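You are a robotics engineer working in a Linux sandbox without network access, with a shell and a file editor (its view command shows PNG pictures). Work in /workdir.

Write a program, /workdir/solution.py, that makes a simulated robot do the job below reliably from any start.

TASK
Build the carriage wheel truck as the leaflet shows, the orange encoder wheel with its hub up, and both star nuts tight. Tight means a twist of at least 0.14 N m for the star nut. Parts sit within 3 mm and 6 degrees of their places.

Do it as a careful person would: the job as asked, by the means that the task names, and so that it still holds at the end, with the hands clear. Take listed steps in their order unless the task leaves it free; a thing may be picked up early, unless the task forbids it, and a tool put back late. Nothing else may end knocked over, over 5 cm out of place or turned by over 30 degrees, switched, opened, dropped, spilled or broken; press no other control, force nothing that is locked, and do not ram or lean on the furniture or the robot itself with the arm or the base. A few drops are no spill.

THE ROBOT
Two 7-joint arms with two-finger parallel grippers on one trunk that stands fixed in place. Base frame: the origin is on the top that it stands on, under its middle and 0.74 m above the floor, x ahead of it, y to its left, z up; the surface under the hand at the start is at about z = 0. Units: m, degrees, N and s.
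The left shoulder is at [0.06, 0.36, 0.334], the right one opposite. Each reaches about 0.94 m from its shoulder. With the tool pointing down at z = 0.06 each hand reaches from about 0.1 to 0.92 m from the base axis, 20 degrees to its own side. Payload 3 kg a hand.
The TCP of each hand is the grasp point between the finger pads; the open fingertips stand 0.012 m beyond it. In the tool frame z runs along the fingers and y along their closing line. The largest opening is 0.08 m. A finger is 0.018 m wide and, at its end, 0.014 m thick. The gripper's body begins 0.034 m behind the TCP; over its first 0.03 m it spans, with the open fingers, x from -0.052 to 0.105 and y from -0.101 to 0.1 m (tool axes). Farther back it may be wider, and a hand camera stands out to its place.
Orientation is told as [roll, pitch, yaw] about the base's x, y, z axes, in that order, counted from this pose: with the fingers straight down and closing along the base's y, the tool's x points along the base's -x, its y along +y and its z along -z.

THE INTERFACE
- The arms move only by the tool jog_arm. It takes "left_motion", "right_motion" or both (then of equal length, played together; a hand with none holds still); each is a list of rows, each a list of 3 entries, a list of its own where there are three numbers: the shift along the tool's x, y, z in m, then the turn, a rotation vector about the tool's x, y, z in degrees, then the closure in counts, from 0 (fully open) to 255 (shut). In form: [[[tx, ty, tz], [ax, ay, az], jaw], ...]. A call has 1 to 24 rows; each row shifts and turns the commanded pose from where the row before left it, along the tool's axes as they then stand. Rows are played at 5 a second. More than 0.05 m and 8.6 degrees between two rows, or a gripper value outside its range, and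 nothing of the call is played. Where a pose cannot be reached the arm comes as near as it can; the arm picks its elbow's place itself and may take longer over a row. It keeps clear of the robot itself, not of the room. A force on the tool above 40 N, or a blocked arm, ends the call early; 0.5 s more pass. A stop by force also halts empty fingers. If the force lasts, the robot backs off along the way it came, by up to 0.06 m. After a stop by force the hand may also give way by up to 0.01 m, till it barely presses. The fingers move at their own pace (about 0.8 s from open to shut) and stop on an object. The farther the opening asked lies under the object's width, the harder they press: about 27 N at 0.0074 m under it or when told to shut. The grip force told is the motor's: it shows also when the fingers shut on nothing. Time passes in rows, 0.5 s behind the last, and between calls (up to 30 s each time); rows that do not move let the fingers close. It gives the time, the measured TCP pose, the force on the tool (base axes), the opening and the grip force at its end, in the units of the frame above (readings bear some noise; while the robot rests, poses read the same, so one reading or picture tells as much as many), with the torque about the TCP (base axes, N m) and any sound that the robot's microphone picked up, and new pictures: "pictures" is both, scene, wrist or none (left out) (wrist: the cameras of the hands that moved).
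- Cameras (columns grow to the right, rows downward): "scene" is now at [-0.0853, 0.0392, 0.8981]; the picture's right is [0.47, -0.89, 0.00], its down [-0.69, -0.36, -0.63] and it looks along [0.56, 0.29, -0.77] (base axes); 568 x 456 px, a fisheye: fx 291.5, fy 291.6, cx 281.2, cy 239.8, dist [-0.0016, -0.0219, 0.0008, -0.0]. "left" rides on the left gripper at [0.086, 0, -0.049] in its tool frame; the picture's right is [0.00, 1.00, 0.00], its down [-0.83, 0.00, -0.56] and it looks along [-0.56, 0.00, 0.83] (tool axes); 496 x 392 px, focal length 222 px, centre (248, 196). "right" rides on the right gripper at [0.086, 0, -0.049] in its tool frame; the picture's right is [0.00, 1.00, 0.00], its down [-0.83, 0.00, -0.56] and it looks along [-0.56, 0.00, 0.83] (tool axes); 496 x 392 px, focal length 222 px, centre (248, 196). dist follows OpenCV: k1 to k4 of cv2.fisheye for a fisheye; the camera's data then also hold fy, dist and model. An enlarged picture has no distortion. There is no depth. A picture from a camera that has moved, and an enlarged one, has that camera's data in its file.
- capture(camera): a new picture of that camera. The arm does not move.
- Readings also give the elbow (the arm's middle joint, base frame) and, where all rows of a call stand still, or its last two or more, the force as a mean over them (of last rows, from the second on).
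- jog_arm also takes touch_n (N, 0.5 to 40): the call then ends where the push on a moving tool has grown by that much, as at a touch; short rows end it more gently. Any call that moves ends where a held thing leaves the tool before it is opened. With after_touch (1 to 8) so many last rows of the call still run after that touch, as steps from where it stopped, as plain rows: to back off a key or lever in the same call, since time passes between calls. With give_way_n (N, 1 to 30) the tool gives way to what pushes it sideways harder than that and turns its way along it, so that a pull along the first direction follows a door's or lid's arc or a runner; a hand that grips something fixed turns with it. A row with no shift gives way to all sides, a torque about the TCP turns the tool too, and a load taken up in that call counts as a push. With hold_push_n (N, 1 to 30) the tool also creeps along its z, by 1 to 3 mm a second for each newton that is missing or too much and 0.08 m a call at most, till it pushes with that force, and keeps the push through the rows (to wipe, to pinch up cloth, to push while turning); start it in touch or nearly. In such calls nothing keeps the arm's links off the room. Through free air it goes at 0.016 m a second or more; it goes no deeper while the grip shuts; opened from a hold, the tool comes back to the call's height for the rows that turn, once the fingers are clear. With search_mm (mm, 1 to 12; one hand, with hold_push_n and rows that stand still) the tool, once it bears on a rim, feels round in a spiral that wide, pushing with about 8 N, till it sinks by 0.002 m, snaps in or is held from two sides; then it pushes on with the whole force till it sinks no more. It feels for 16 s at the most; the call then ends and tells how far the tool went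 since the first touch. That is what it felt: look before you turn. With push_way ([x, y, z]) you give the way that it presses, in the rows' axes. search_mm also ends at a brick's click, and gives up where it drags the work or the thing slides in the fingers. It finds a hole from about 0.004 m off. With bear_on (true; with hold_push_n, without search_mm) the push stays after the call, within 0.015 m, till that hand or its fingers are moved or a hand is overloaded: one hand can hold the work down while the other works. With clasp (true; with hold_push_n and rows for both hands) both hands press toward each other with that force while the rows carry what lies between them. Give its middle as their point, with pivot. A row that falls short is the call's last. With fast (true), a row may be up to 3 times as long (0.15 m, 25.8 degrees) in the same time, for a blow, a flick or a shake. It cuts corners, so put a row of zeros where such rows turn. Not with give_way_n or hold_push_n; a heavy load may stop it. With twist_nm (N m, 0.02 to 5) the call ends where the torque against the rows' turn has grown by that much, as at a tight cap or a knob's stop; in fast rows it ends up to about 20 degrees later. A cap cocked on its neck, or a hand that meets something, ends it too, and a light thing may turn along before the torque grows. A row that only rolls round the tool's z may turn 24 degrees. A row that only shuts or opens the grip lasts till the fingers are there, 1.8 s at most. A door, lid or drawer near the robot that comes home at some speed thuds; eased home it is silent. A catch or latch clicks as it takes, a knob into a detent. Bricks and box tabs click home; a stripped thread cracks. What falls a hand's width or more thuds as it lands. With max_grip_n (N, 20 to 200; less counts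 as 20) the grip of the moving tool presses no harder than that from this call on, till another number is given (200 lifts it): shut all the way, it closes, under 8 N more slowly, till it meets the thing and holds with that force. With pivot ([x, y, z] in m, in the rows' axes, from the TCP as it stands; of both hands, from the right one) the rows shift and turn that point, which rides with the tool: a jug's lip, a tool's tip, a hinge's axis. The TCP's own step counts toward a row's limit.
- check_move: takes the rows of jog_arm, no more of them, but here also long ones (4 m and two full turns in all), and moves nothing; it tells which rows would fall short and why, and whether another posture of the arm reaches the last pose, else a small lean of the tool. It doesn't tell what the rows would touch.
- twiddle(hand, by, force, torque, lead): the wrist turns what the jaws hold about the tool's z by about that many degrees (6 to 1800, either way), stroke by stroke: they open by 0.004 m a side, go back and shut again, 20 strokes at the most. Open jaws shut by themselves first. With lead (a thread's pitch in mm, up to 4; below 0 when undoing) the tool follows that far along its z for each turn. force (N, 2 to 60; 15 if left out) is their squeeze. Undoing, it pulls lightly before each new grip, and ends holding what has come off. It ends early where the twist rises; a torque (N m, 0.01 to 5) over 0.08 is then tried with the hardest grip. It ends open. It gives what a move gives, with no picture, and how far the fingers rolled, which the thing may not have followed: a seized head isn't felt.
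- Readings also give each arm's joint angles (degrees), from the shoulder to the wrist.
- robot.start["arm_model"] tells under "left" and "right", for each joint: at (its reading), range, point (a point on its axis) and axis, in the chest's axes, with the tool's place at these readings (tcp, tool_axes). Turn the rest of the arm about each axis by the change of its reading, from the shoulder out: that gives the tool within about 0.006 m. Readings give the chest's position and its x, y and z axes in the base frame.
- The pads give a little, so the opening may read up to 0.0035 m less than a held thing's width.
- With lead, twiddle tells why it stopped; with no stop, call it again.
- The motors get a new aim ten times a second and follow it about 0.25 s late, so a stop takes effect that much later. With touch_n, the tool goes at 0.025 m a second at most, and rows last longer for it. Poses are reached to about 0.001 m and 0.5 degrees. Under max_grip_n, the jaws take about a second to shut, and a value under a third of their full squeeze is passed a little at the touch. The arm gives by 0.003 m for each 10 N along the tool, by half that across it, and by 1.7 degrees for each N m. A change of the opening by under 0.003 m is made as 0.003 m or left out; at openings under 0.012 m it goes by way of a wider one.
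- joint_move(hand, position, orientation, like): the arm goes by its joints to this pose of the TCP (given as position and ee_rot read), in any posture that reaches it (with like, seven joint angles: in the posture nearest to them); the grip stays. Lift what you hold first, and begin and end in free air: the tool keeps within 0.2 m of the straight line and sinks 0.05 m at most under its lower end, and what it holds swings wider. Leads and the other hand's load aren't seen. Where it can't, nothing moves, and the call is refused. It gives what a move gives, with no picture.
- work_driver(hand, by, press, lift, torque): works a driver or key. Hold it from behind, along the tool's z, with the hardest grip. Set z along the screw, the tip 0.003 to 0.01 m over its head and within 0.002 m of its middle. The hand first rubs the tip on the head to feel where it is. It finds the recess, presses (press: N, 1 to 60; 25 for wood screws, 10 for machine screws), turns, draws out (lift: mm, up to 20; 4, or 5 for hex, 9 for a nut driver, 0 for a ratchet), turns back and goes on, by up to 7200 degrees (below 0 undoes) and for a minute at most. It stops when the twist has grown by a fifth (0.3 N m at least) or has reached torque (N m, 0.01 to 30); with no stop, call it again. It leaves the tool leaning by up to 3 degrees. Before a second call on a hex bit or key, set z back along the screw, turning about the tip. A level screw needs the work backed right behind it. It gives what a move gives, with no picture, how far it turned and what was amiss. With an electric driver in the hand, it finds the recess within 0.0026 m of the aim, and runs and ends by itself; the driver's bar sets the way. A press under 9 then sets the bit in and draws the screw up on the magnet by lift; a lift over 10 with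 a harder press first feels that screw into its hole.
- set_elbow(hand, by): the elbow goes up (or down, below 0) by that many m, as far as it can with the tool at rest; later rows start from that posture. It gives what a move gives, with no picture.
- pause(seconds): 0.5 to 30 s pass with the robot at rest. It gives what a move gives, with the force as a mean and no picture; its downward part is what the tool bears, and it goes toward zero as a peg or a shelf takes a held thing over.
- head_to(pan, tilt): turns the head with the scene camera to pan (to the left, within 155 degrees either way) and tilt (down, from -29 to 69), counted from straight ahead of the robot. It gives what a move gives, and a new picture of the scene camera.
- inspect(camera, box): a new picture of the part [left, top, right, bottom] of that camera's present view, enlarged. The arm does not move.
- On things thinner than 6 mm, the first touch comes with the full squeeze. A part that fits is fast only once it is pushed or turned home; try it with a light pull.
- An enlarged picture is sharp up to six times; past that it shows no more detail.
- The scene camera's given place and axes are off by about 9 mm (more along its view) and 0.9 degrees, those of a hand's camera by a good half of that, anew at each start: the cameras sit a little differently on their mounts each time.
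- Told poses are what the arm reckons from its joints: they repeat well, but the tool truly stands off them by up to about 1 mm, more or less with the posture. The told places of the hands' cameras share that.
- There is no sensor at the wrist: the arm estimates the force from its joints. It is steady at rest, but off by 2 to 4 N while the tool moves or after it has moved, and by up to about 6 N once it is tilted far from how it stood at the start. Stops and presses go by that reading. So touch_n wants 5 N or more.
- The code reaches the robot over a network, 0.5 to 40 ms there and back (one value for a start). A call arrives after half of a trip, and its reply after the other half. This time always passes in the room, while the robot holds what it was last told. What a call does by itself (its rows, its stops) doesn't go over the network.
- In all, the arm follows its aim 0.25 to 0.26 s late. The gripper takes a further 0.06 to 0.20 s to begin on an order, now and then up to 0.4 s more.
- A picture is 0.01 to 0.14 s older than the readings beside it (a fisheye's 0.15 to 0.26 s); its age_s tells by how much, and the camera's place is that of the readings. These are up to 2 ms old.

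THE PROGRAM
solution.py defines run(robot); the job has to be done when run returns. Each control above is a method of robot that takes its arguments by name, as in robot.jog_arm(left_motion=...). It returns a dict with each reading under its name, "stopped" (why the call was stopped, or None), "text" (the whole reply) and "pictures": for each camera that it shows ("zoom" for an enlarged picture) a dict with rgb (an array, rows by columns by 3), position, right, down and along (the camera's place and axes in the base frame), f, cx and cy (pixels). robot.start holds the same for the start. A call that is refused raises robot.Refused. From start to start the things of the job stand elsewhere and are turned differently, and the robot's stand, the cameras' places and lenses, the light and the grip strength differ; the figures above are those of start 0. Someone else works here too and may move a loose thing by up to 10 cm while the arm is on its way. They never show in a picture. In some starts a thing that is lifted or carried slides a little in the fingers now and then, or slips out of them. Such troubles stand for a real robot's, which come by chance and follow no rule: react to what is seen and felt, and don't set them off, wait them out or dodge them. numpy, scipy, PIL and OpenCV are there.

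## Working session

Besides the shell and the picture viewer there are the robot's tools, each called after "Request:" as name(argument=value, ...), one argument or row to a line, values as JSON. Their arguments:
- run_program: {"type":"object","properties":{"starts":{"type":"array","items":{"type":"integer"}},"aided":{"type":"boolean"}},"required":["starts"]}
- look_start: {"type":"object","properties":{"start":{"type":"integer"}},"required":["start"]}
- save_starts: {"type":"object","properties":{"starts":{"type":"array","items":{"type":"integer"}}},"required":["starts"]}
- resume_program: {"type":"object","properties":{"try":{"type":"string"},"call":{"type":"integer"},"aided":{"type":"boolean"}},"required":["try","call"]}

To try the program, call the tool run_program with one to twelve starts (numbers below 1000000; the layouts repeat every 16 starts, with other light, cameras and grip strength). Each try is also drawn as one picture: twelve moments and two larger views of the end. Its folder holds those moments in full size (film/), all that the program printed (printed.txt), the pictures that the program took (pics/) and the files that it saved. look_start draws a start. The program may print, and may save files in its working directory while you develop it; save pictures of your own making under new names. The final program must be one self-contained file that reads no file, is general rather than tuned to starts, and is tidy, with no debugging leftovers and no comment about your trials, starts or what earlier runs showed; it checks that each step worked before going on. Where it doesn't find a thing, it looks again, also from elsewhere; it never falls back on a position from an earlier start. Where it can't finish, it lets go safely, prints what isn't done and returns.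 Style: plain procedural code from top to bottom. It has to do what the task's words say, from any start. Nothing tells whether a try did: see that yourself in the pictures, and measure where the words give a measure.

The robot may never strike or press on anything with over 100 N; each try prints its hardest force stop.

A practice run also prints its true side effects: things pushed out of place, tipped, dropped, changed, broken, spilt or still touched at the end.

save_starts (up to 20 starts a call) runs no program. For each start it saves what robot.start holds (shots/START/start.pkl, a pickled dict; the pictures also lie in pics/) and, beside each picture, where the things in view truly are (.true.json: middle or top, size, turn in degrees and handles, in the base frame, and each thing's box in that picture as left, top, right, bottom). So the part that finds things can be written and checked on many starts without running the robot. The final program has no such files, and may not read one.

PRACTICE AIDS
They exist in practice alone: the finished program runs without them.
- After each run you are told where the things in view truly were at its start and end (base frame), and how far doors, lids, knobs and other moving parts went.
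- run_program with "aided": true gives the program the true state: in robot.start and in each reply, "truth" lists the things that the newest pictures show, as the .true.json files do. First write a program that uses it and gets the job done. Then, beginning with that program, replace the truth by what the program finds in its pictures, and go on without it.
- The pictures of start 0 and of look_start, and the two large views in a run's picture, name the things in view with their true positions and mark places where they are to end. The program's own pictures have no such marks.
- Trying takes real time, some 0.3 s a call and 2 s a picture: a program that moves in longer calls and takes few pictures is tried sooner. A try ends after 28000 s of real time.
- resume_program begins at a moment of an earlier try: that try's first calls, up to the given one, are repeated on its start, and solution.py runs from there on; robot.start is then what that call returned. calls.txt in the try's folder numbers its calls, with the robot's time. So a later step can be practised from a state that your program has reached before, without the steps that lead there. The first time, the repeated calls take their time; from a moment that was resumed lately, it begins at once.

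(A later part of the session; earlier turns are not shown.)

Request:
run_program(
  starts=[144,160,104,106,107,109,110,113,115,116,133,135],
)

```text
start 144: the program ran to its end; ended at 975 s after 824 calls; force stops 0; side effects: none; picture: runs/051_start144/film.png
truly, at the start (base frame, m): truck plate middle [0.318, 0.087, 0.038], turned -88.0 degrees; grooved wheel middle [0.435, 0.226, 0.009], turned 141.0 degrees; brass spacer middle [0.501, -0.175, 0.005], turned -76.0 degrees; grooved wheel middle [0.3, -0.136, 0.009], turned -40.0 degrees; encoder wheel middle [0.282, -0.368, 0.013], turned 124.0 degrees; keeper bar middle [0.446, -0.015, 0.005], turned 113.0 degrees; star nut middle [0.193, 0.124, 0.008], turned 74.0 degrees; star nut middle [0.139, 0.008, 0.008], turned -166.0 degrees; leaflet middle [0.619, 0.202, 0.133], turned -89.0 degrees
truly, at the end (base frame, m): truck plate middle [0.317, 0.087, 0.038], turned -88.0 degrees; brass spacer middle [0.313, 0.167, 0.047], turned 170.0 degrees; grooved wheel middle [0.319, 0.007, 0.033], turned 78.0 degrees; grooved wheel middle [0.314, 0.167, 0.033], turned -46.0 degrees; keeper bar middle [0.316, 0.087, 0.057], turned 92.0 degrees; star nut middle [0.314, 0.167, 0.071], turned 140.0 degrees; star nut middle [0.319, 0.007, 0.071], turned 126.0 degrees
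The truck is built and both star nuts are tight.

start 160: the program ran to its end; ended at 1070 s after 988 calls; force stops 0; side effects: none; picture: runs/051_start160/film.png
truly, at the start (base frame, m): truck plate middle [0.318, 0.087, 0.038], turned -88.0 degrees; grooved wheel middle [0.435, 0.226, 0.009], turned 141.0 degrees; grooved wheel middle [0.3, -0.136, 0.009], turned -40.0 degrees; encoder wheel middle [0.282, -0.368, 0.013], turned 124.0 degrees; keeper bar middle [0.446, -0.015, 0.005], turned 113.0 degrees; star nut middle [0.193, 0.124, 0.008], turned 74.0 degrees; star nut middle [0.139, 0.008, 0.008], turned -166.0 degrees; leaflet middle [0.619, 0.202, 0.133], turned -89.0 degrees
truly, at the end (base frame, m): truck plate middle [0.317, 0.087, 0.038], turned -88.0 degrees; grooved wheel middle [0.32, 0.008, 0.033], turned 75.0 degrees; grooved wheel middle [0.315, 0.167, 0.033], turned -29.0 degrees; encoder wheel middle [0.317, 0.088, 0.039], turned -146.0 degrees; keeper bar middle [0.317, 0.088, 0.057], turned 92.0 degrees; star nut middle [0.315, 0.167, 0.071], turned 139.0 degrees; star nut middle [0.32, 0.007, 0.071], turned 127.0 degrees
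Trouble: the stud is out of reach with this grip.
The truck is built and both star nuts are tight.

start 104: the program ran to its end; ended at 1023 s after 906 calls; force stops 0; side effects: none; picture: runs/051_start104/film.png
truly, at the start (base frame, m): truck plate middle [0.3, 0.101, 0.038], turned -90.0 degrees; grooved wheel middle [0.412, 0.187, 0.009], turned 69.0 degrees; grooved wheel middle [0.352, -0.199, 0.009], turned 165.0 degrees; encoder wheel middle [0.424, -0.01, 0.013], turned 16.0 degrees; keeper bar middle [0.088, 0.129, 0.005], turned -95.0 degrees; star nut middle [0.191, 0.119, 0.008], turned 143.0 degrees; star nut middle [0.229, -0.074, 0.008], turned -64.0 degrees; leaflet middle [0.624, 0.08, 0.133], turned -84.0 degrees
truly, at the end (base frame, m): truck plate middle [0.3, 0.101, 0.038], turned -90.0 degrees; grooved wheel middle [0.3, 0.021, 0.033], turned 10.0 degrees; grooved wheel middle [0.3, 0.181, 0.033], turned -172.0 degrees; keeper bar middle [0.299, 0.1, 0.057], turned -90.0 degrees; star nut middle [0.299, 0.181, 0.071], turned 81.0 degrees; star nut middle [0.3, 0.021, 0.071], turned -65.0 degrees
The truck is built and both star nuts are tight.

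start 106: the program ran to its end; ended at 1059 s after 959 calls; force stops 0; side effects: none; picture: runs/051_start106/film.png
truly, at the start (base frame, m): truck plate middle [0.341, 0.097, 0.038], turned -7.0 degrees; grooved wheel middle [0.416, 0.275, 0.009], turned -35.0 degrees; grooved wheel middle [0.224, -0.278, 0.009], turned -158.0 degrees; encoder wheel middle [0.106, 0.077, 0.013], turned -75.0 degrees; keeper bar middle [0.423, -0.078, 0.005], turned 75.0 degrees; star nut middle [0.346, 0.347, 0.008], turned -166.0 degrees; star nut middle [0.532, -0.122, 0.008], turned -126.0 degrees; leaflet middle [0.66, 0.209, 0.133], turned -92.0 degrees
truly, at the end (base frame, m): truck plate middle [0.34, 0.099, 0.038], turned -8.0 degrees; grooved wheel middle [0.419, 0.088, 0.033], turned -60.0 degrees; grooved wheel middle [0.261, 0.11, 0.033], turned -99.0 degrees; encoder wheel middle [0.34, 0.098, 0.039], turned -176.0 degrees; keeper bar middle [0.34, 0.099, 0.057], turned -8.0 degrees; star nut middle [0.26, 0.11, 0.071], turned -140.0 degrees; star nut middle [0.419, 0.088, 0.071], turned 167.0 degrees
Trouble: the wheel has slipped out of the fingers.
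Trouble: the arm fell short.
The truck is built and both star nuts are tight.

start 107: the program ran to its end; ended at 1139 s after 981 calls; force stops 0; side effects: none; picture: runs/051_start107/film.png
truly, at the start (base frame, m): truck plate middle [0.258, 0.038, 0.038], turned -94.0 degrees; grooved wheel middle [0.113, 0.213, 0.009], turned 134.0 degrees; brass spacer middle [0.493, 0.041, 0.005], turned -111.0 degrees; brass spacer middle [0.553, -0.241, 0.005], turned 118.0 degrees; grooved wheel middle [0.35, -0.243, 0.009], turned 60.0 degrees; encoder wheel middle [0.156, -0.09, 0.013], turned 41.0 degrees; keeper bar middle [0.434, 0.096, 0.005], turned 100.0 degrees; star nut middle [0.211, 0.208, 0.008], turned 91.0 degrees; star nut middle [0.439, -0.055, 0.008], turned 11.0 degrees; leaflet middle [0.648, 0.014, 0.133], turned -94.0 degrees
truly, at the end (base frame, m): truck plate middle [0.258, 0.038, 0.038], turned -94.0 degrees; grooved wheel middle [0.264, 0.118, 0.033], turned -100.0 degrees; brass spacer middle [0.264, 0.117, 0.047], turned -54.0 degrees; grooved wheel middle [0.252, -0.041, 0.033], turned 99.0 degrees; keeper bar middle [0.257, 0.037, 0.057], turned 86.0 degrees; star nut middle [0.252, -0.042, 0.071], turned 104.0 degrees; star nut middle [0.264, 0.118, 0.071], turned -8.0 degrees
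Trouble: the fingers did not get round the wheel.
The truck is built and both star nuts are tight.

start 109: the program ran to its end; ended at 1027 s after 927 calls; force stops 0; side effects: none; picture: runs/051_start109/film.png
truly, at the start (base frame, m): truck plate middle [0.27, -0.023, 0.038], turned -88.0 degrees; brass spacer middle [0.441, 0.19, 0.005], turned -42.0 degrees; grooved wheel middle [0.387, 0.122, 0.009], turned -180.0 degrees; brass spacer middle [0.428, -0.195, 0.005], turned -180.0 degrees; brass spacer middle [0.335, -0.259, 0.005], turned 73.0 degrees; grooved wheel middle [0.154, 0.019, 0.009], turned -131.0 degrees; encoder wheel middle [0.398, -0.259, 0.013], turned -172.0 degrees; keeper bar middle [0.412, -0.064, 0.005], turned -77.0 degrees; star nut middle [0.307, 0.352, 0.008], turned 7.0 degrees; star nut middle [0.357, -0.42, 0.008], turned 146.0 degrees; leaflet middle [0.64, -0.038, 0.133], turned -90.0 degrees
truly, at the end (base frame, m): truck plate middle [0.268, -0.023, 0.038], turned -88.0 degrees; grooved wheel middle [0.271, -0.102, 0.033], turned 175.0 degrees; brass spacer middle [0.271, -0.103, 0.047], turned 171.0 degrees; grooved wheel middle [0.266, 0.057, 0.033], turned -86.0 degrees; encoder wheel middle [0.268, -0.023, 0.039], turned -130.0 degrees; keeper bar middle [0.267, -0.022, 0.057], turned -88.0 degrees; star nut middle [0.265, 0.057, 0.071], turned 0.0 degrees; star nut middle [0.271, -0.103, 0.071], turned -137.0 degrees
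The truck is built and both star nuts are tight.

start 110: the program ran to its end; ended at 990 s after 888 calls; force stops 0; side effects: none; picture: runs/051_start110/film.png
truly, at the start (base frame, m): truck plate middle [0.201, 0.013, 0.038], turned 18.0 degrees; grooved wheel middle [0.362, 0.205, 0.009], turned -163.0 degrees; brass spacer middle [0.438, 0.007, 0.005], turned -97.0 degrees; grooved wheel middle [0.124, -0.146, 0.009], turned 127.0 degrees; encoder wheel middle [0.22, -0.125, 0.013], turned 105.0 degrees; keeper bar middle [0.315, -0.219, 0.005], turned -114.0 degrees; star nut middle [0.3, 0.382, 0.008], turned 114.0 degrees; star nut middle [0.462, -0.194, 0.008], turned 175.0 degrees; leaflet middle [0.639, 0.105, 0.133], turned -96.0 degrees
truly, at the end (base frame, m): truck plate middle [0.201, 0.015, 0.038], turned 18.0 degrees; grooved wheel middle [0.124, -0.009, 0.033], turned 70.0 degrees; grooved wheel middle [0.277, 0.04, 0.033], turned 168.0 degrees; encoder wheel middle [0.2, 0.015, 0.039], turned 122.0 degrees; keeper bar middle [0.2, 0.016, 0.057], turned -162.0 degrees; star nut middle [0.277, 0.04, 0.071], turned -24.0 degrees; star nut middle [0.124, -0.009, 0.071], turned 103.0 degrees
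Trouble: a move was stopped.
The truck is built and both star nuts are tight.

start 113: the program ran to its end; ended at 1133 s after 969 calls; force stops 0; side effects: none; picture: runs/051_start113/film.png
truly, at the start (base frame, m): truck plate middle [0.259, -0.104, 0.038], turned 47.0 degrees; brass spacer middle [0.405, -0.156, 0.005], turned -43.0 degrees; grooved wheel middle [0.168, 0.067, 0.009], turned -2.0 degrees; brass spacer middle [0.456, -0.137, 0.005], turned 37.0 degrees; brass spacer middle [0.415, -0.23, 0.005], turned 14.0 degrees; grooved wheel middle [0.352, -0.293, 0.009], turned 151.0 degrees; encoder wheel middle [0.301, -0.412, 0.013], turned -66.0 degrees; keeper bar middle [0.441, 0.01, 0.005], turned -101.0 degrees; star nut middle [0.352, 0.18, 0.008], turned 168.0 degrees; star nut middle [0.25, -0.334, 0.008], turned -177.0 degrees; leaflet middle [0.647, -0.066, 0.133], turned -89.0 degrees
truly, at the end (base frame, m): truck plate middle [0.259, -0.103, 0.038], turned 48.0 degrees; grooved wheel middle [0.205, -0.163, 0.033], turned -5.0 degrees; grooved wheel middle [0.313, -0.044, 0.033], turned 159.0 degrees; keeper bar middle [0.259, -0.103, 0.057], turned -133.0 degrees; star nut middle [0.205, -0.162, 0.071], turned 95.0 degrees; star nut middle [0.313, -0.044, 0.071], turned -132.0 degrees; eyelet bar middle [0.42, 0.85, 0.014], turned -96.0 degrees
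Trouble: the spacer has slipped out of the fingers.
Trouble: the spacer has slipped out of the fingers.
The truck is built and both star nuts are tight.

start 115: the program ran to its end; ended at 1133 s after 1092 calls; force stops 0; side effects: none; picture: runs/051_start115/film.png
truly, at the start (base frame, m): truck plate middle [0.175, 0.137, 0.038], turned -50.0 degrees; brass spacer middle [0.433, 0.075, 0.005], turned -69.0 degrees; grooved wheel middle [0.464, 0.422, 0.009], turned -115.0 degrees; brass spacer middle [0.423, 0.006, 0.005], turned -118.0 degrees; brass spacer middle [0.499, -0.016, 0.005], turned -173.0 degrees; grooved wheel middle [0.369, -0.142, 0.009], turned 156.0 degrees; encoder wheel middle [0.147, -0.185, 0.013], turned -91.0 degrees; keeper bar middle [0.438, 0.257, 0.005], turned -69.0 degrees; star nut middle [0.328, 0.126, 0.008], turned -162.0 degrees; star nut middle [0.23, -0.092, 0.008], turned 50.0 degrees; leaflet middle [0.646, 0.099, 0.133], turned -93.0 degrees
truly, at the end (base frame, m): truck plate middle [0.174, 0.136, 0.038], turned -50.0 degrees; grooved wheel middle [0.226, 0.075, 0.033], turned 174.0 degrees; grooved wheel middle [0.123, 0.198, 0.033], turned 173.0 degrees; encoder wheel middle [0.174, 0.137, 0.039], turned -49.0 degrees; keeper bar middle [0.174, 0.136, 0.057], turned -50.0 degrees; star nut middle [0.226, 0.075, 0.071], turned -103.0 degrees; star nut middle [0.123, 0.198, 0.071], turned -149.0 degrees
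Trouble: the stud is out of reach with this grip.
Trouble: the spacer is no longer there.
Trouble: the stud is out of reach with this grip.
The truck is built and both star nuts are tight.

start 116: the program ran to its end; ended at 1233 s after 1086 calls; force stops 0; side effects: none; picture: runs/051_start116/film.png
truly, at the start (base frame, m): truck plate middle [0.294, 0.107, 0.038], turned -92.0 degrees; grooved wheel middle [0.428, 0.263, 0.009], turned -57.0 degrees; brass spacer middle [0.402, -0.03, 0.005], turned -6.0 degrees; grooved wheel middle [0.233, -0.112, 0.009], turned -14.0 degrees; encoder wheel middle [0.021, -0.228, 0.013], turned -81.0 degrees; keeper bar middle [0.342, -0.217, 0.005], turned -99.0 degrees; star nut middle [0.086, 0.138, 0.008], turned -134.0 degrees; star nut middle [0.139, -0.042, 0.008], turned -69.0 degrees; leaflet middle [0.555, -0.04, 0.133], turned -94.0 degrees
truly, at the end (base frame, m): truck plate middle [0.293, 0.108, 0.038], turned -92.0 degrees; grooved wheel middle [0.295, 0.187, 0.033], turned -111.0 degrees; grooved wheel middle [0.29, 0.028, 0.033], turned -47.0 degrees; encoder wheel middle [0.292, 0.108, 0.039], turned 40.0 degrees; keeper bar middle [0.293, 0.108, 0.057], turned -91.0 degrees; star nut middle [0.295, 0.188, 0.071], turned -150.0 degrees; star nut middle [0.29, 0.028, 0.071], turned 26.0 degrees
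Trouble: the wheel has slipped out of the fingers.
Trouble: the spacer is no longer there.
Trouble: the spacer has slipped out of the fingers.
Trouble: the arm fell short.
The truck is built and both star nuts are tight.

start 133: the program ran to its end; ended at 2206 s after 1717 calls; force stops 0; side effects: none; picture: runs/051_start133/film.png
truly, at the start (base frame, m): truck plate middle [0.239, -0.049, 0.038], turned 91.0 degrees; brass spacer middle [0.315, -0.141, 0.005], turned 28.0 degrees; grooved wheel middle [0.497, 0.137, 0.009], turned -36.0 degrees; brass spacer middle [0.381, -0.211, 0.005], turned 86.0 degrees; brass spacer middle [0.348, -0.082, 0.005], turned -162.0 degrees; grooved wheel middle [0.281, -0.25, 0.009], turned 2.0 degrees; encoder wheel middle [0.409, -0.309, 0.013], turned -125.0 degrees; keeper bar middle [0.404, -0.019, 0.005], turned -89.0 degrees; star nut middle [0.3, 0.252, 0.008], turned -88.0 degrees; star nut middle [0.44, -0.191, 0.008], turned -120.0 degrees; leaflet middle [0.615, -0.153, 0.133], turned -79.0 degrees
truly, at the end (base frame, m): truck plate middle [0.239, -0.049, 0.038], turned 91.0 degrees; grooved wheel middle [0.241, -0.13, 0.033], turned -79.0 degrees; grooved wheel middle [0.238, 0.031, 0.033], turned 27.0 degrees; encoder wheel middle [0.409, -0.309, 0.013], turned -125.0 degrees; keeper bar middle [0.404, -0.019, 0.005], turned -89.0 degrees; star nut middle [0.3, 0.252, 0.008], turned -88.0 degrees; star nut middle [0.44, -0.191, 0.008], turned -120.0 degrees
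Trouble: the spacer is no longer there.
Trouble: the spacer is not on its stud.
Trouble: the spacer is not down.
Trouble: the spacer is not down.
Trouble: the spacer is not down.
Trouble: the spacer is not down.
Trouble: the spacer is not down.
Trouble: the spacer is not down.
Trouble: the spacer is not down.
Trouble: the spacer is not down.
Trouble: no spacer was found in reach.
Trouble: no spacer was found in reach.
Trouble: no spacer was found in reach.
Trouble: no spacer was found in reach.
Trouble: no spacer was found in reach.
Trouble: no spacer was found in reach.
Trouble: no spacer was found in reach.
Trouble: no spacer was found in reach.
Trouble: no spacer was found in reach.
Trouble: no spacer was found in reach.
Trouble: no spacer was found in reach.
Trouble: no spacer was found in reach.
Trouble: no spacer was found in reach.
Trouble: no spacer was found in reach.
Trouble: no spacer was found in reach.
Trouble: no spacer was found in reach.
Not done: spacer, encoder, bar, nut, nut.

start 135: the program ran to its end; ended at 1057 s after 933 calls; force stops 0; side effects: none; picture: runs/051_start135/film.png
truly, at the start (base frame, m): truck plate middle [0.267, 0.057, 0.038], turned -88.0 degrees; grooved wheel middle [0.405, 0.44, 0.009], turned 46.0 degrees; grooved wheel middle [0.169, -0.041, 0.009], turned -80.0 degrees; encoder wheel middle [0.305, -0.339, 0.013], turned 39.0 degrees; keeper bar middle [0.374, 0.037, 0.005], turned 73.0 degrees; star nut middle [0.406, 0.19, 0.008], turned -80.0 degrees; star nut middle [0.445, -0.21, 0.008], turned 177.0 degrees; leaflet middle [0.568, 0.163, 0.133], turned -95.0 degrees
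truly, at the end (base frame, m): truck plate middle [0.266, 0.057, 0.038], turned -88.0 degrees; grooved wheel middle [0.269, -0.023, 0.033], turned -27.0 degrees; grooved wheel middle [0.263, 0.137, 0.033], turned -128.0 degrees; keeper bar middle [0.266, 0.056, 0.057], turned 92.0 degrees; star nut middle [0.262, 0.137, 0.071], turned -161.0 degrees; star nut middle [0.269, -0.023, 0.071], turned 141.0 degrees
Trouble: the arm fell short.
Trouble: a move was stopped.
The truck is built and both star nuts are tight.
```

View /workdir/runs/051_start133/film.png

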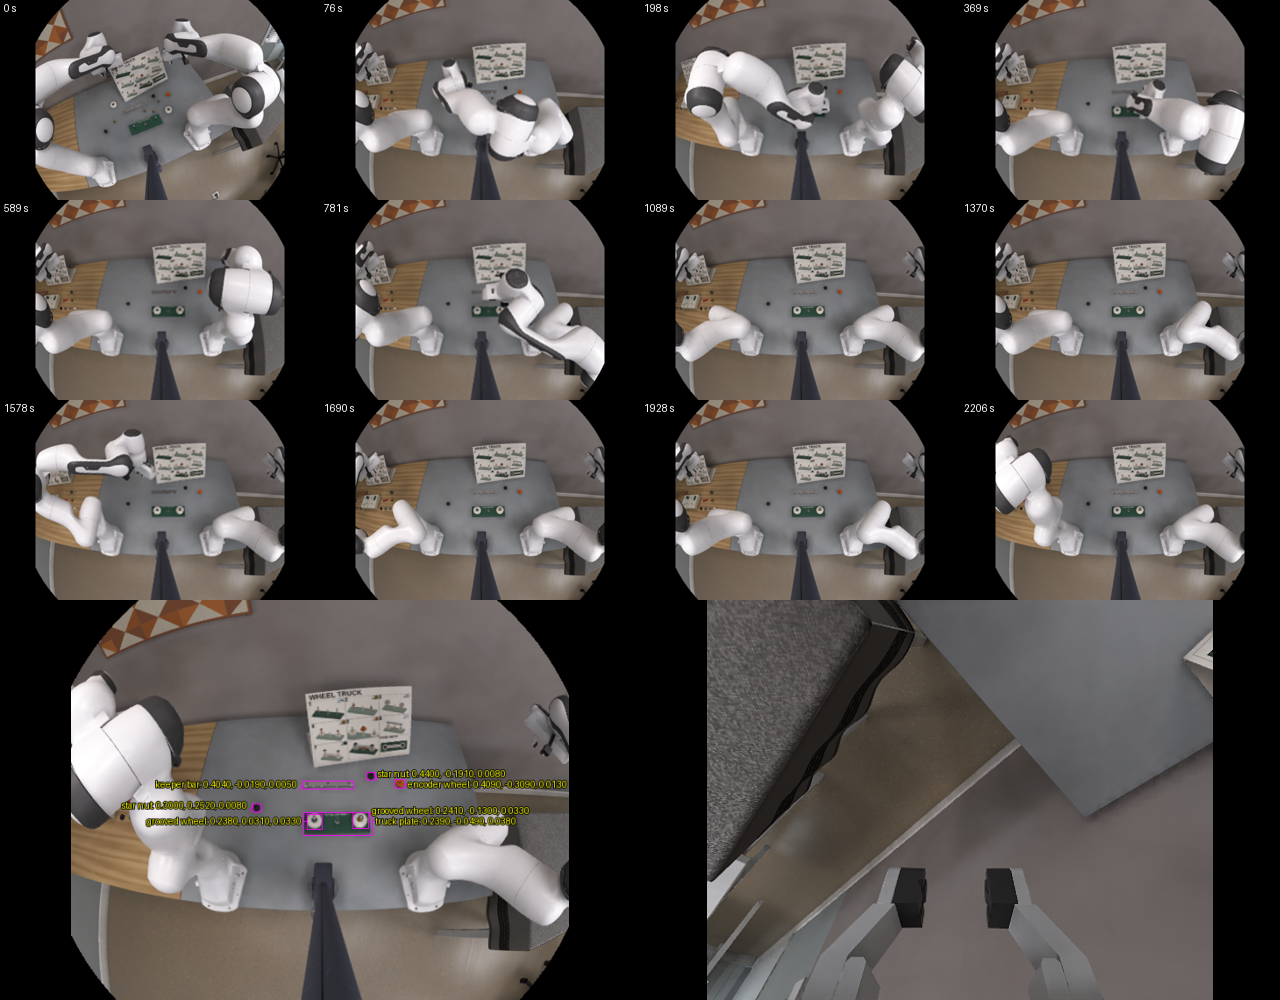

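```bash
cd /workdir/runs; grep -c joint_move 051_*/calls.txt; cd 051_start133; ls pics | grep png | sort -n | tr '\n' ' '; cat pics/$(ls pics | grep zoom.json | sort -n | sed -n 20p)
```

```text
051_start104/calls.txt:0
051_start106/calls.txt:0
051_start107/calls.txt:0
051_start109/calls.txt:0
051_start110/calls.txt:0
051_start113/calls.txt:0
051_start115/calls.txt:0
051_start116/calls.txt:0
051_start133/calls.txt:0
051_start135/calls.txt:0
051_start144/calls.txt:0
051_start160/calls.txt:1
000_left.png 000_right.png 000_scene.png 008_scene.png 009_zoom.png 010_zoom.png 011_zoom.png 012_zoom.png 013_zoom.png 014_zoom.png 019_zoom.png 020_zoom.png 021_zoom.png 026_zoom.png 030_zoom.png 036_right.png 037_zoom.png 042_zoom.png 051_zoom.png 059_zoom.png 062_zoom.png 063_right.png 071_zoom.png 081_zoom.png 082_zoom.png 088_right.png 089_zoom.png 093_zoom.png 100_zoom.png 108_zoom.png 111_zoom.png 112_right.png 125_zoom.png 135_zoom.png 136_zoom.png 144_zoom.png 145_zoom.png 146_zoom.png 152_zoom.png 157_left.png 158_zoom.png 162_zoom.png 167_zoom.png 174_zoom.png 178_zoom.png 179_left.png 186_zoom.png 195_zoom.png 196_zoom.png 202_left.png 203_zoom.png 207_zoom.png 212_zoom.png 219_zoom.png 222_zoom.png 223_left.png 231_zoom.png 240_zoom.png 241_zoom.png 251_zoom.png 255_right.png 256_zoom.png 260_zoom.png 270_zoom.png 274_right.png 275_zoom.png 281_right.png 282_zoom.png 286_zoom.png 290_zoom.png 298_zoom.png 301_zoom.png 302_right.png 316_zoom.png 324_zoom.png 325_zoom.png 330_zoom.png 331_zoom.png 337_zoom.png 338_zoom.png 342_right.png 343_zoom.png 347_right.png 348_zoom.png 353_scene.png 354_zoom.png 355_zoom.png 356_zoom.png 357_zoom.png 358_zoom.png 359_zoom.png 364_zoom.png 370_right.png 371_zoom.png 375_zoom.png 381_zoom.png 389_zoom.png 392_zoom.png 393_right.png 401_zoom.png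 404_zoom.png 407_zoom.png 408_right.png 429_zoom.png 432_zoom.png 436_zoom.png 437_right.png 449_zoom.png 452_zoom.png 455_zoom.png 456_right.png 466_zoom.png 475_zoom.png 476_zoom.png 484_zoom.png 485_zoom.png 492_zoom.png 493_zoom.png 500_zoom.png 501_zoom.png 508_zoom.png 509_zoom.png 516_zoom.png 517_zoom.png 523_zoom.png 524_zoom.png 531_zoom.png 532_zoom.png 538_zoom.png 539_zoom.png 543_scene.png 544_zoom.png 545_zoom.png 546_zoom.png 547_zoom.png 548_zoom.png 549_zoom.png 554_left.png 555_zoom.png 564_right.png 565_zoom.png 569_right.png 570_zoom.png 578_left.png 579_zoom.png 584_left.png 585_zoom.png 589_zoom.png 593_zoom.png 597_zoom.png 606_right.png 607_zoom.png 613_scene.png 614_zoom.png 615_zoom.png 616_zoom.png 617_zoom.png 618_zoom.png 619_zoom.png 624_left.png 625_zoom.png 633_right.png 634_zoom.png 639_right.png 640_zoom.png 648_left.png 649_zoom.png 653_left.png 654_zoom.png 658_zoom.png 663_zoom.png 667_zoom.png 671_zoom.png 675_zoom.png 679_zoom.png 683_zoom.png 692_right.png 693_zoom.png 699_scene.png 700_zoom.png 701_zoom.png 702_zoom.png 703_zoom.png 704_zoom.png 705_zoom.png 710_left.png 711_zoom.png 719_right.png 720_zoom.png 724_right.png 725_zoom.png 734_left.png 735_zoom.png 739_left.png 740_zoom.png 748_right.png 749_zoom.png 755_scene.png 756_zoom.png 757_zoom.png 758_zoom.png 759_zoom.png 760_zoom.png 761_zoom.png 766_left.png 767_zoom.png 775_right.png 776_zoom.png 781_right.png 782_zoom.png 791_left.png 792_zoom.png 796_left.png 797_zoom.png 801_zoom.png 809_right.png 810_zoom.png 817_scene.png 818_zoom.png 819_zoom.png 820_zoom.png 821_zoom.png 822_zoom.png 823_zoom.png 828_left.png 829_zoom.png 837_right.png 838_zoom.png 842_right.png 843_zoom.png 852_left.png 853_zoom.png 857_left.png 858_zoom.png 866_right.png 867_zoom.png 873_scene.png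 874_zoom.png 875_zoom.png 876_zoom.png 877_zoom.png 878_zoom.png 879_zoom.png 884_left.png 885_zoom.png 893_right.png 894_zoom.png 898_right.png 899_zoom.png 908_left.png 909_zoom.png 913_left.png 914_zoom.png 918_zoom.png 922_zoom.png 926_zoom.png 934_right.png 935_zoom.png 941_scene.png 942_zoom.png 943_zoom.png 944_zoom.png 945_zoom.png 946_zoom.png 947_zoom.png 952_left.png 953_zoom.png 961_right.png 962_zoom.png 966_right.png 967_zoom.png 975_left.png 976_zoom.png 981_left.png 982_zoom.png 987_zoom.png 995_right.png 996_zoom.png 1002_scene.png 1003_zoom.png 1004_zoom.png 1005_zoom.png 1006_zoom.png 1007_zoom.png 1008_zoom.png 1013_left.png 1014_zoom.png 1022_right.png 1023_zoom.png 1027_right.png 1028_zoom.png 1036_left.png 1037_zoom.png 1042_left.png 1043_zoom.png 1047_zoom.png 1051_zoom.png 1059_right.png 1060_zoom.png 1066_scene.png 1067_zoom.png 1068_zoom.png 1069_zoom.png 1070_zoom.png 1071_zoom.png 1072_zoom.png 1077_left.png 1078_zoom.png 1086_right.png 1087_zoom.png 1094_right.png 1095_zoom.png 1103_left.png 1104_zoom.png 1108_left.png 1109_zoom.png 1113_zoom.png 1118_zoom.png 1126_right.png 1127_zoom.png 1133_scene.png 1134_zoom.png 1135_zoom.png 1136_zoom.png 1137_zoom.png 1138_zoom.png 1139_zoom.png 1144_left.png 1145_zoom.png 1153_right.png 1154_zoom.png 1158_right.png 1159_zoom.png 1167_left.png 1168_zoom.png 1172_left.png 1173_zoom.png 1178_zoom.png 1182_zoom.png 1195_right.png 1196_zoom.png 1202_scene.png 1203_zoom.png 1204_zoom.png 1205_zoom.png 1206_zoom.png 1207_zoom.png 1208_zoom.png 1213_left.png 1214_zoom.png 1222_right.png 1223_zoom.png 1227_right.png 1228_zoom.png 1236_left.png 1237_zoom.png 1241_left.png 1242_zoom.png 1246_zoom.png 1250_zoom.png 1256_zoom.png 1261_left.png 1262_zoom.png 1266_scene.png 1267_zoom.png 1268_zoom.png 1269_zoom.png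 1270_zoom.png 1271_zoom.png 1272_zoom.png 1277_left.png 1278_zoom.png 1282_zoom.png 1287_left.png 1288_zoom.png 1292_scene.png 1293_zoom.png 1294_zoom.png 1295_zoom.png 1296_zoom.png 1297_zoom.png 1298_zoom.png 1303_zoom.png 1307_left.png 1308_zoom.png 1316_right.png 1317_zoom.png 1321_right.png 1322_zoom.png 1330_left.png 1331_zoom.png 1336_left.png 1337_zoom.png 1341_zoom.png 1345_zoom.png 1354_right.png 1355_zoom.png 1361_scene.png 1362_zoom.png 1363_zoom.png 1364_zoom.png 1365_zoom.png 1366_zoom.png 1367_zoom.png 1372_zoom.png 1376_left.png 1377_zoom.png 1385_right.png 1386_zoom.png 1390_right.png 1391_zoom.png 1399_left.png 1400_zoom.png 1404_left.png 1405_zoom.png 1409_zoom.png 1416_zoom.png 1423_left.png 1424_zoom.png 1429_scene.png 1430_zoom.png 1431_zoom.png 1432_zoom.png 1433_zoom.png 1434_zoom.png 1435_zoom.png 1440_zoom.png 1444_left.png 1445_zoom.png 1449_zoom.png 1455_left.png 1456_zoom.png 1460_scene.png 1461_zoom.png 1462_zoom.png 1463_zoom.png 1464_zoom.png 1465_zoom.png 1466_zoom.png 1471_zoom.png 1475_left.png 1476_zoom.png 1484_right.png 1485_zoom.png 1492_right.png 1493_zoom.png 1502_left.png 1503_zoom.png 1507_left.png 1508_zoom.png 1516_right.png 1517_zoom.png 1523_scene.png 1524_zoom.png 1525_zoom.png 1526_zoom.png 1527_zoom.png 1528_zoom.png 1529_zoom.png 1534_zoom.png 1538_left.png 1539_zoom.png 1547_right.png 1548_zoom.png 1552_right.png 1553_zoom.png 1561_left.png 1562_zoom.png 1566_left.png 1567_zoom.png 1571_zoom.png 1575_zoom.png 1583_right.png 1584_zoom.png 1591_scene.png 1592_zoom.png 1593_zoom.png 1594_zoom.png 1595_zoom.png 1596_zoom.png 1597_zoom.png 1602_left.png 1603_zoom.png 1607_zoom.png 1615_right.png 1616_zoom.png 1620_right.png 1621_zoom.png 1629_left.png 1630_zoom.png 1635_left.png 1636_zoom.png 1640_zoom.png 1651_right.png 1652_zoom.png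 1658_scene.png 1659_zoom.png 1660_zoom.png 1661_zoom.png 1662_zoom.png 1663_zoom.png 1664_zoom.png 1669_left.png 1670_zoom.png 1678_right.png 1679_zoom.png 1685_right.png 1686_zoom.png 1695_left.png 1696_zoom.png 1700_left.png 1701_zoom.png 1705_zoom.png 1713_right.png 1714_zoom.png 1720_scene.png 1721_zoom.png 1722_zoom.png 1723_zoom.png 1724_zoom.png 1725_zoom.png 1726_zoom.png 1731_left.png 1732_zoom.png 1740_right.png 1741_zoom.png 1745_right.png 1746_zoom.png 1754_left.png 1755_zoom.png 1759_left.png 1760_zoom.png 1764_zoom.png 1772_right.png 1773_zoom.png {"position": [0.3513, 0.0806, 0.17], "right": [-0.9998, -0.0229, -0.0019], "down": [-0.0199, 0.8248, 0.565], "along": [-0.0113, 0.5649, -0.825], "f": 1318.1, "cx": 277.7, "cy": 397.9, "age_s": 0.1}
```

```bash
cd /workdir; ls; ls runs | tail -15; cat runs/051_start133/printed.txt; cmp solution.py dev/prod.py && echo same
```

```text
dev
dev_v20
dev_v27
dev_v31
dev_v34
dev_v39
dev_v40
dev_v41
pics
runs
shots
solution.py
start0
048_start128
049_start128
050_start128
051_start104
051_start106
051_start107
051_start109
051_start110
051_start113
051_start115
051_start116
051_start133
051_start135
051_start144
051_start160
Trouble: the spacer is no longer there.
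Trouble: the spacer is not on its stud.
Trouble: the spacer is not down.
Trouble: the spacer is not down.
Trouble: the spacer is not down.
Trouble: the spacer is not down.
Trouble: the spacer is not down.
Trouble: the spacer is not down.
Trouble: the spacer is not down.
Trouble: the spacer is not down.
Trouble: no spacer was found in reach.
Trouble: no spacer was found in reach.
Trouble: no spacer was found in reach.
Trouble: no spacer was found in reach.
Trouble: no spacer was found in reach.
Trouble: no spacer was found in reach.
Trouble: no spacer was found in reach.
Trouble: no spacer was found in reach.
Trouble: no spacer was found in reach.
Trouble: no spacer was found in reach.
Trouble: no spacer was found in reach.
Trouble: no spacer was found in reach.
Trouble: no spacer was found in reach.
Trouble: no spacer was found in reach.
Trouble: no spacer was found in reach.
Trouble: no spacer was found in reach.
Not done: spacer, encoder, bar, nut, nut.
same
```

```bash
cd /workdir/dev; wc -l p*.py; cat p7_look.py
```

```text
    11 p1_head.py
    58 p2_geom.py
   146 p3_fit.py
   140 p3m_models.py
   126 p4_find.py
   244 p5_arm.py
   199 p6_plan.py
   281 p7_look.py
   675 p8_job.py
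    32 pf.py
  1880 prod.py
  3792 total


# ---------------------------------------------------------------- looking for things

def take_stock(top):
    """Replaces what is known of the loose parts by what a top view shows."""
    sure, eye = cv2.erode(top["seen"].astype(np.uint8), np.ones((41, 41)), borderValue=0), top["eye"]

    def in_line(place, z):
        """Where the line of sight through a part with its underside here meets one with its underside at z."""
        return at(eye + (place - eye) * (eye[2] - 0.01 - z) / (eye[2] - 0.01 - place[2]), z)

    def covered(part):
        ends = [-0.08, 0, 0.08] if part["kind"] == "bar" else [0]
        points = in_line(part["place"], 0) + np.outer(ends, turn([0, 0, part["yaw"]])[:, 0])
        pixels = ((points[:, :2] - top["corner"]) * 1000).astype(int)
        return ((pixels >= 0) & (pixels < sure.shape)).all() and sure[tuple(pixels.T)].all()

    def mounted(part):
        return any(seat["filled"] and seat["kind"] == part["kind"] and
                   apart(in_line(part["place"], seat["z"]), seat_place(seat)) < KINDS[seat["kind"]]["half"][0] + 0.005
                   for seat in WORLD["seats"])

    found = []
    for part in find_parts(top, "wheel" in WORLD["dropped"]):
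        on_table = part["place"][0] > -0.02 and apart(part["place"], (0, 0)) > 0.055
        if on_table and not mounted(part) and not behind_leaflet(WORLD["leaflet"], eye, part["place"]):
            places = [in_line(part["place"], z) for z in (0.062, 0.042, PLATE_TOP, 0.0)]
            part["place"] = next(place for place in places if support(place) > place[2] - 0.001)
            if part["place"][2] == 0 or part["kind"] in WORLD["dropped"]:
                found.append(part)
    WORLD["loose"] = found + [old for old in WORLD["loose"] if not covered(old) and not any(
        new["kind"] == old["kind"] and apart(new["place"], old["place"]) < 0.02 for new in found)]
    return found


def survey(robot):
    """Looks over the whole table with the head camera."""
    for hand in ARMS:
        park(robot, hand)

    def head_view(picture):
        return dict({key: picture[key] for key in ("rgb", "f", "cx", "cy", "dist") if key in picture},
                    place=np.array(picture["position"]) + WORLD["head_error"],
                    axes=np.array([picture["right"], picture["down"], picture["along"]]).T)

    whole, views = head_view(note(robot.head_to(pan=0, tilt=66))["pictures"]["scene"]), []
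    for xs in ((-0.08, 0.3), (0.24, 0.66)):
        for ys in ((-0.6, -0.16), (-0.22, 0.22), (0.16, 0.6)):
            pixels = project(whole, [(x, y, 0) for x in xs for y in ys]).clip(0, whole["rgb"].shape[1::-1])
            box = [int(edge) for edge in (*pixels.min(0), *pixels.max(0))]
            views.append(head_view(robot.inspect(camera="scene", box=box)["pictures"]["zoom"]))
    top = top_view(views, -0.06, 0.68, -0.58, 0.58)
    WORLD["leaflet"] = find_leaflet(top) or WORLD["leaflet"]
    for place, yaw in plates_in(top):
        move_plate(place, yaw, 0.012)
    take_stock(top)


def plates_in(top):
    return [plate for plate in find_plates(top) if not behind_leaflet(WORLD["leaflet"], top["eye"], plate[0])]


def move_plate(place, yaw, tolerance=0.0):
    """Notes where the plate is, keeping the names of its ends."""
    old_place, old_yaw = WORLD["plate"] or (place, yaw)
    if WORLD["plate"] is None or apart(place, old_place) + 0.002 * abs(wrap(yaw - old_yaw, 180)) >= tolerance:
        WORLD.update(plate=(place, old_yaw + wrap(yaw - old_yaw, 180)), measured_by=None)


def go_above(robot, hand, spot, stands):
    """Takes a hand camera above a spot, at one of some heights and leans, to another pose each time.

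    Tells whether it got there.
    """
    options = [[pose_of(at(spot, z), yaw, lean)] for z, lean in stands for yaw in yaws_at(hand, spot)]
    if not go_to_best(robot, hand, rank(hand, options, 0.08, obstacles())):
        return False
    settle(robot)
    shun(hand, ARMS[hand]["pose"])
    return True


def look_down(robot, hand, spot):
    """Looks round a spot with a hand camera."""
    x, y = spot[:2]
    if not go_above(robot, hand, spot, [(0.22, 15), (0.22, 30), (0.3, 15), (0.3, 30)]):
        return
    views = [hand_view(robot, hand), hand_view(robot, hand, box_corners(0.1, 0.1, 0, 0.02) + [x, y, 0])]
    top = top_view(views, max(-0.06, x - 0.3), x + 0.3, max(-0.6, y - 0.3), min(0.6, y + 0.3))
    for place, yaw in plates_in(top):
        move_plate(place, yaw, 0.02)
    take_stock(top)


def look_about(robot, is_found):
    """Looks with the hand cameras, also where the arms hide the table from the head, until a thing is found."""
    for spot in ((0.34, 0.47), (0.34, -0.47), (0.2, -0.1), (0.2, 0.1), (0.42, 0.25), (0.42, -0.25)):
        if not is_found():
            hand = "left" if spot[1] > 0 else "right"
            use(robot, hand)
            look_down(robot, hand, spot)


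def plate_views(hand):
    """Poses with the camera over the plate, and the whole plate in its picture."""
    place, plate_yaw = WORLD["plate"]
    options = []
    for skew, lean, z in [(s, lean, z) for s in (0, -20, 20, -45, 45) for lean in (0, 15, 30) for z in (0.135, 0.17)]:
        for yaw in yaws_at(hand, place, 180, plate_yaw + 90 + skew):
            axes = tool_axes(yaw, lean)
            eye = place - turn([0, 0, yaw])[:, 0] * (0.033 - 0.002 * lean)
            pose = pose_of(at(eye - axes @ ARMS[hand]["mount"][0], z), yaw, lean)
            options.append((strain(hand, pose) + abs(skew) / 15 + 10 * z, [pose]))
    return sorted((option for option in options if option[0] < np.inf), key=first)


def see_plate(robot, hand):
    """Goes over the plate and measures where it is."""
    for _ in range(4):
        if not go_to_best(robot, hand, plate_views(hand)):
            raise Trouble("the plate is out of reach")
        settle(robot)
        old, yaw = WORLD["plate"]
        view = hand_view(robot, hand, box_corners(0.125, 0.045, 0, 0.014) @ turn([0, 0, yaw]).T + old, 12)
        patches = find_plates(top_view([view], old[0] - 0.2, old[0] + 0.2, old[1] - 0.2, old[1] + 0.2))
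        for place, yaw in [(old, yaw)] + patches:
            place, axes, _ = fit_pose([(view, plate_model(rough=True))], place, turn([0, 0, yaw]),
                                      [0.01, 0.01, 1e-5, 1e-4, 1e-4, 3], (20, 8))
            place, axes, _ = fit_pose([(view, plate_model())], at(place, 0.0), axes,
                                      [0.005, 0.005, 0.001, 1e-4, 1e-4, 2], (6, 3, 3))
            ends, sides = (edge_share(view, plate_model(ends, not ends), place, axes) for ends in (True, False))
            if ends > 0.15 and sides > 0.25:
                move_plate(place, bearing(axes[:, 0]))
                if apart(place, old) < 0.012:
                    WORLD["measured_by"] = hand
                    return
                break
        else:
            shun(hand, ARMS[hand]["pose"])
            patches = [patch for patch in patches if apart(patch[0], old) < 0.15]
            if patches:
                move_plate(*patches[0])
            else:
                look_down(robot, hand, old)
    raise Trouble("the plate could not be measured")


def plate_stays(robot, hand):
    """Whether the plate's edges are still where they were measured."""
    place, yaw = WORLD["plate"]
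    return fit_pose([(hand_view(robot, hand), plate_model(rough=True))], place, turn([0, 0, yaw]),
                    [0.002, 0.002, 0.001, 1e-4, 1e-4, 0.5], (5, 3))[2] > 0.25


def fit_part(view, model, poses, reach, perched):
    """Fits a part, from the likeliest of some trial poses at one height. Only a perched one may tilt or rise."""
    eye, place = view["place"], poses[0][0]
    pixels = int(np.clip(reach * view["f"] / np.linalg.norm(place - eye), 4, 90))
    start, axes = slide_onto_edges(view, model, poses, pixels)
    start = eye + (start - eye) * (place - eye)[2] / (start - eye)[2]
    if perched:
        return fit_pose([(view, model)], start, axes, [0.01, 0.01, 0.01, 10, 10, 4], (16, 10, 6, 3, 3))
    return fit_pose([(view, model)], start, axes, [0.003, 0.003, 0.0004, 1e-4, 1e-4, 4], (12, 6, 3, 3))


def move_part(part, place, axes):
    yaw = bearing(axes[:, 0])
    part.update(place=place, yaw=yaw, tilt=axes @ turn([0, 0, -yaw]))


def see_part(robot, hand, part, reach):
    """Measures a part that is within reach of its known place. Tells whether it is there."""
    kind, place, axes = part["kind"], part["place"], part_axes(part)
    view = hand_view(robot, hand, kind_corners(kind, place, axes), 6 + 1000 * reach)
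    spins = {"nut": np.arange(0, 51, 5.7), "bar": np.arange(-3, 3.1, 0.5)}.get(kind, [0])
    poses = [(place, axes @ turn([0, 0, spin])) for spin in spins]
    place, axes, share = fit_part(view, KINDS[kind]["model"], poses, reach, part["perched"])
    seen = share > (0.7 if kind == "bar" else 0.45)
    if seen:
        move_part(part, place, axes)
    return seen


def upright_fits(view, part):
    """Fits of a part as lying flat and as perched on something: share, place, axes, and whether it is perched."""
    shape, place = KINDS[part["kind"]], part["place"]
    spins = {"nut": np.arange(0, 51, 10.3), "bar": np.arange(-3, 3.1, 1.5)}.get(part["kind"], [0])
    for angle, perched in ((0, False), (0, True), (12, True), (24, True), (36, True)):
        tilts = [turn(angle * turn([0, 0, part["yaw"] + way])[:, 0]) for way in range(0, 360 if angle else 1, 45)]
        lifted = place + shape["half"][0] * np.sin(np.radians(angle)) * UP
        poses = [(lifted, tilt @ turn([0, 0, part["yaw"] + spin])) for tilt in tilts for spin in spins]
        found, axes, share = fit_part(view, shape["model"], poses, 0.012, perched)
        if not perched or found[2] > place[2] + 0.002:
            yield share - 0.1 * perched, found, axes, perched


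def overturned_fits(view, part):
    """Fits of a part as lying on its side or upside down: share, the middle of its widest piece, and its axis.

    The rough outline is fitted in a smaller picture, where it fits more easily and so counts for less.
    """
    kind, shape = part["kind"], KINDS[part["kind"]]
    small = dict(rgb=cv2.resize(view["rgb"], None, fx=0.5, fy=0.5, interpolation=cv2.INTER_AREA), f=view["f"] / 2,
                 cx=view["cx"] / 2, cy=view["cy"] / 2, place=view["place"], axes=view["axes"], tool=view["tool"])
    for angle in shape["rests"]:
        sin, cos = np.sin(np.radians(angle)), np.cos(np.radians(angle))
        middle = np.mean(shape["drums"][0][1:]) * UP
        height = max(radius * sin + (middle[2] - high) * cos for radius, _, high in shape["drums"])
        yaws = range(0, 51, 6) if angle == 180 else range(0, 360, 10)
        turns = [turn([0, 0, yaw]) @ turn([0, angle, 0]) for yaw in yaws]
        poses = [(part["place"] + height * UP - axes @ middle, axes) for axes in turns]
        rough = angle < 180
        sight = (small, outline_model(kind)) if rough else (view, shape["model"])
        place, axes, share = fit_part(*sight, poses, shape["half"][0] + 0.003, False)
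        yield share - 0.15 * rough, place + axes @ middle, axes[:, 2]


def forget(part):
    WORLD["loose"] = [other for other in WORLD["loose"] if other is not part]


def see_again(robot, hand, part):
    """Looks at a loose part and its surroundings from above. Tells whether it is still about there."""
    (x, y, _), span = part["place"], 0.2 if part["kind"] == "bar" else 0.13
    found = take_stock(top_view([hand_view(robot, hand)], x - span, x + span, y - span, y + span))
    forget(part)
    for new in found:
        if new["kind"] == part["kind"] and apart(new["place"], (x, y)) < 0.025:
            forget(new)
            if not part["perched"]:
                part.update(place=new["place"], yaw=new["yaw"], score=new["score"])
            break
    if not see_part(robot, hand, part, 0.01):
        return False
    WORLD["loose"].append(part)
    return True


def see_held(robot, hand):
    """Measures how the part sits in the fingers. Tells whether that could be made out."""
    arm, held = ARMS[hand], ARMS[hand]["held"]
    check_grip(hand)
    shape = KINDS[held["kind"]]
    corners = kind_corners(held["kind"], held["place"], held["axes"])
    view = hand_view(robot, hand, corners @ arm["axes"].T + arm["place"], 12)
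    view.update(place=arm["mount"][0], axes=arm["mount"][1], tool=(np.zeros(3), np.eye(3), arm["opening"]))
    sight, middle = (view, shape["model"]), (0, 0, shape["height"] / 2)
    spin = 3 if held["kind"] == "nut" else 0.5
    snug, wide = [0.0005, 0.001, 0.0005, 0.1, 0.5, spin], [0.002, 0.001, 0.002, 0.1, 3, spin]
    place, axes, share = fit_pose([sight], held["place"], held["axes"], snug, (8, 4, 3), middle)
    if share < 0.8 * held["share"]:
        centre = held["place"] + held["axes"] @ middle
        tilts = [turn([0, tilt, 0]) @ held["axes"] for tilt in range(-24, 25, 3)]
        trials = [(centre + depth * (centre - view["place"]) - tilted @ middle, tilted)
                  for tilted in tilts for depth in np.arange(-0.06, 0.1, 0.02)]
        slid = fit_pose([sight], *slide_onto_edges(*sight, trials, 70), wide, (10, 6, 3, 3), middle)
        if slid[2] > max(share + 0.15, 0.7 * held["share"]):
            place, axes, share = slid
    if share > 0.4:
        held.update(place=place, axes=axes, share=share)
    return share > 0.4


def upright_lean(held):
    """The lean of the tool at which the held part is upright."""
    return np.degrees(np.arctan2(held["axes"][0, 2], -held["axes"][2, 2]))


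def see_seat(robot, hand, seat):
    """How far above its seat a part is on its stud, or None if it is not there."""
    see_plate(robot, hand)
    place, yaw = seat_place(seat), WORLD["plate"][1]
    corners = kind_corners(seat["kind"], place, turn([0, 0, yaw]))
    view = hand_view(robot, hand, np.vstack([corners, corners + (STUD_TOP - seat["z"]) * UP]), 6)
    spins = np.arange(0, 51, 8.5) if seat["kind"] == "nut" else [0]
    fits = [fit_pose([(view, KINDS[seat["kind"]]["model"])], place + z * UP, turn([0, 0, yaw + spin]),
                     [0.0004, 0.0004, 0.001, 0.3, 0.3, 4], (6, 3))
            for z in np.arange(0, STUD_TOP - seat["z"] + 0.002, 0.002) for spin in spins]
    best, _, share = max(fits, key=lambda fit: fit[2] - 2 * (fit[0][2] - place[2]))
    return best[2] - place[2] if share > 0.35 else None
```

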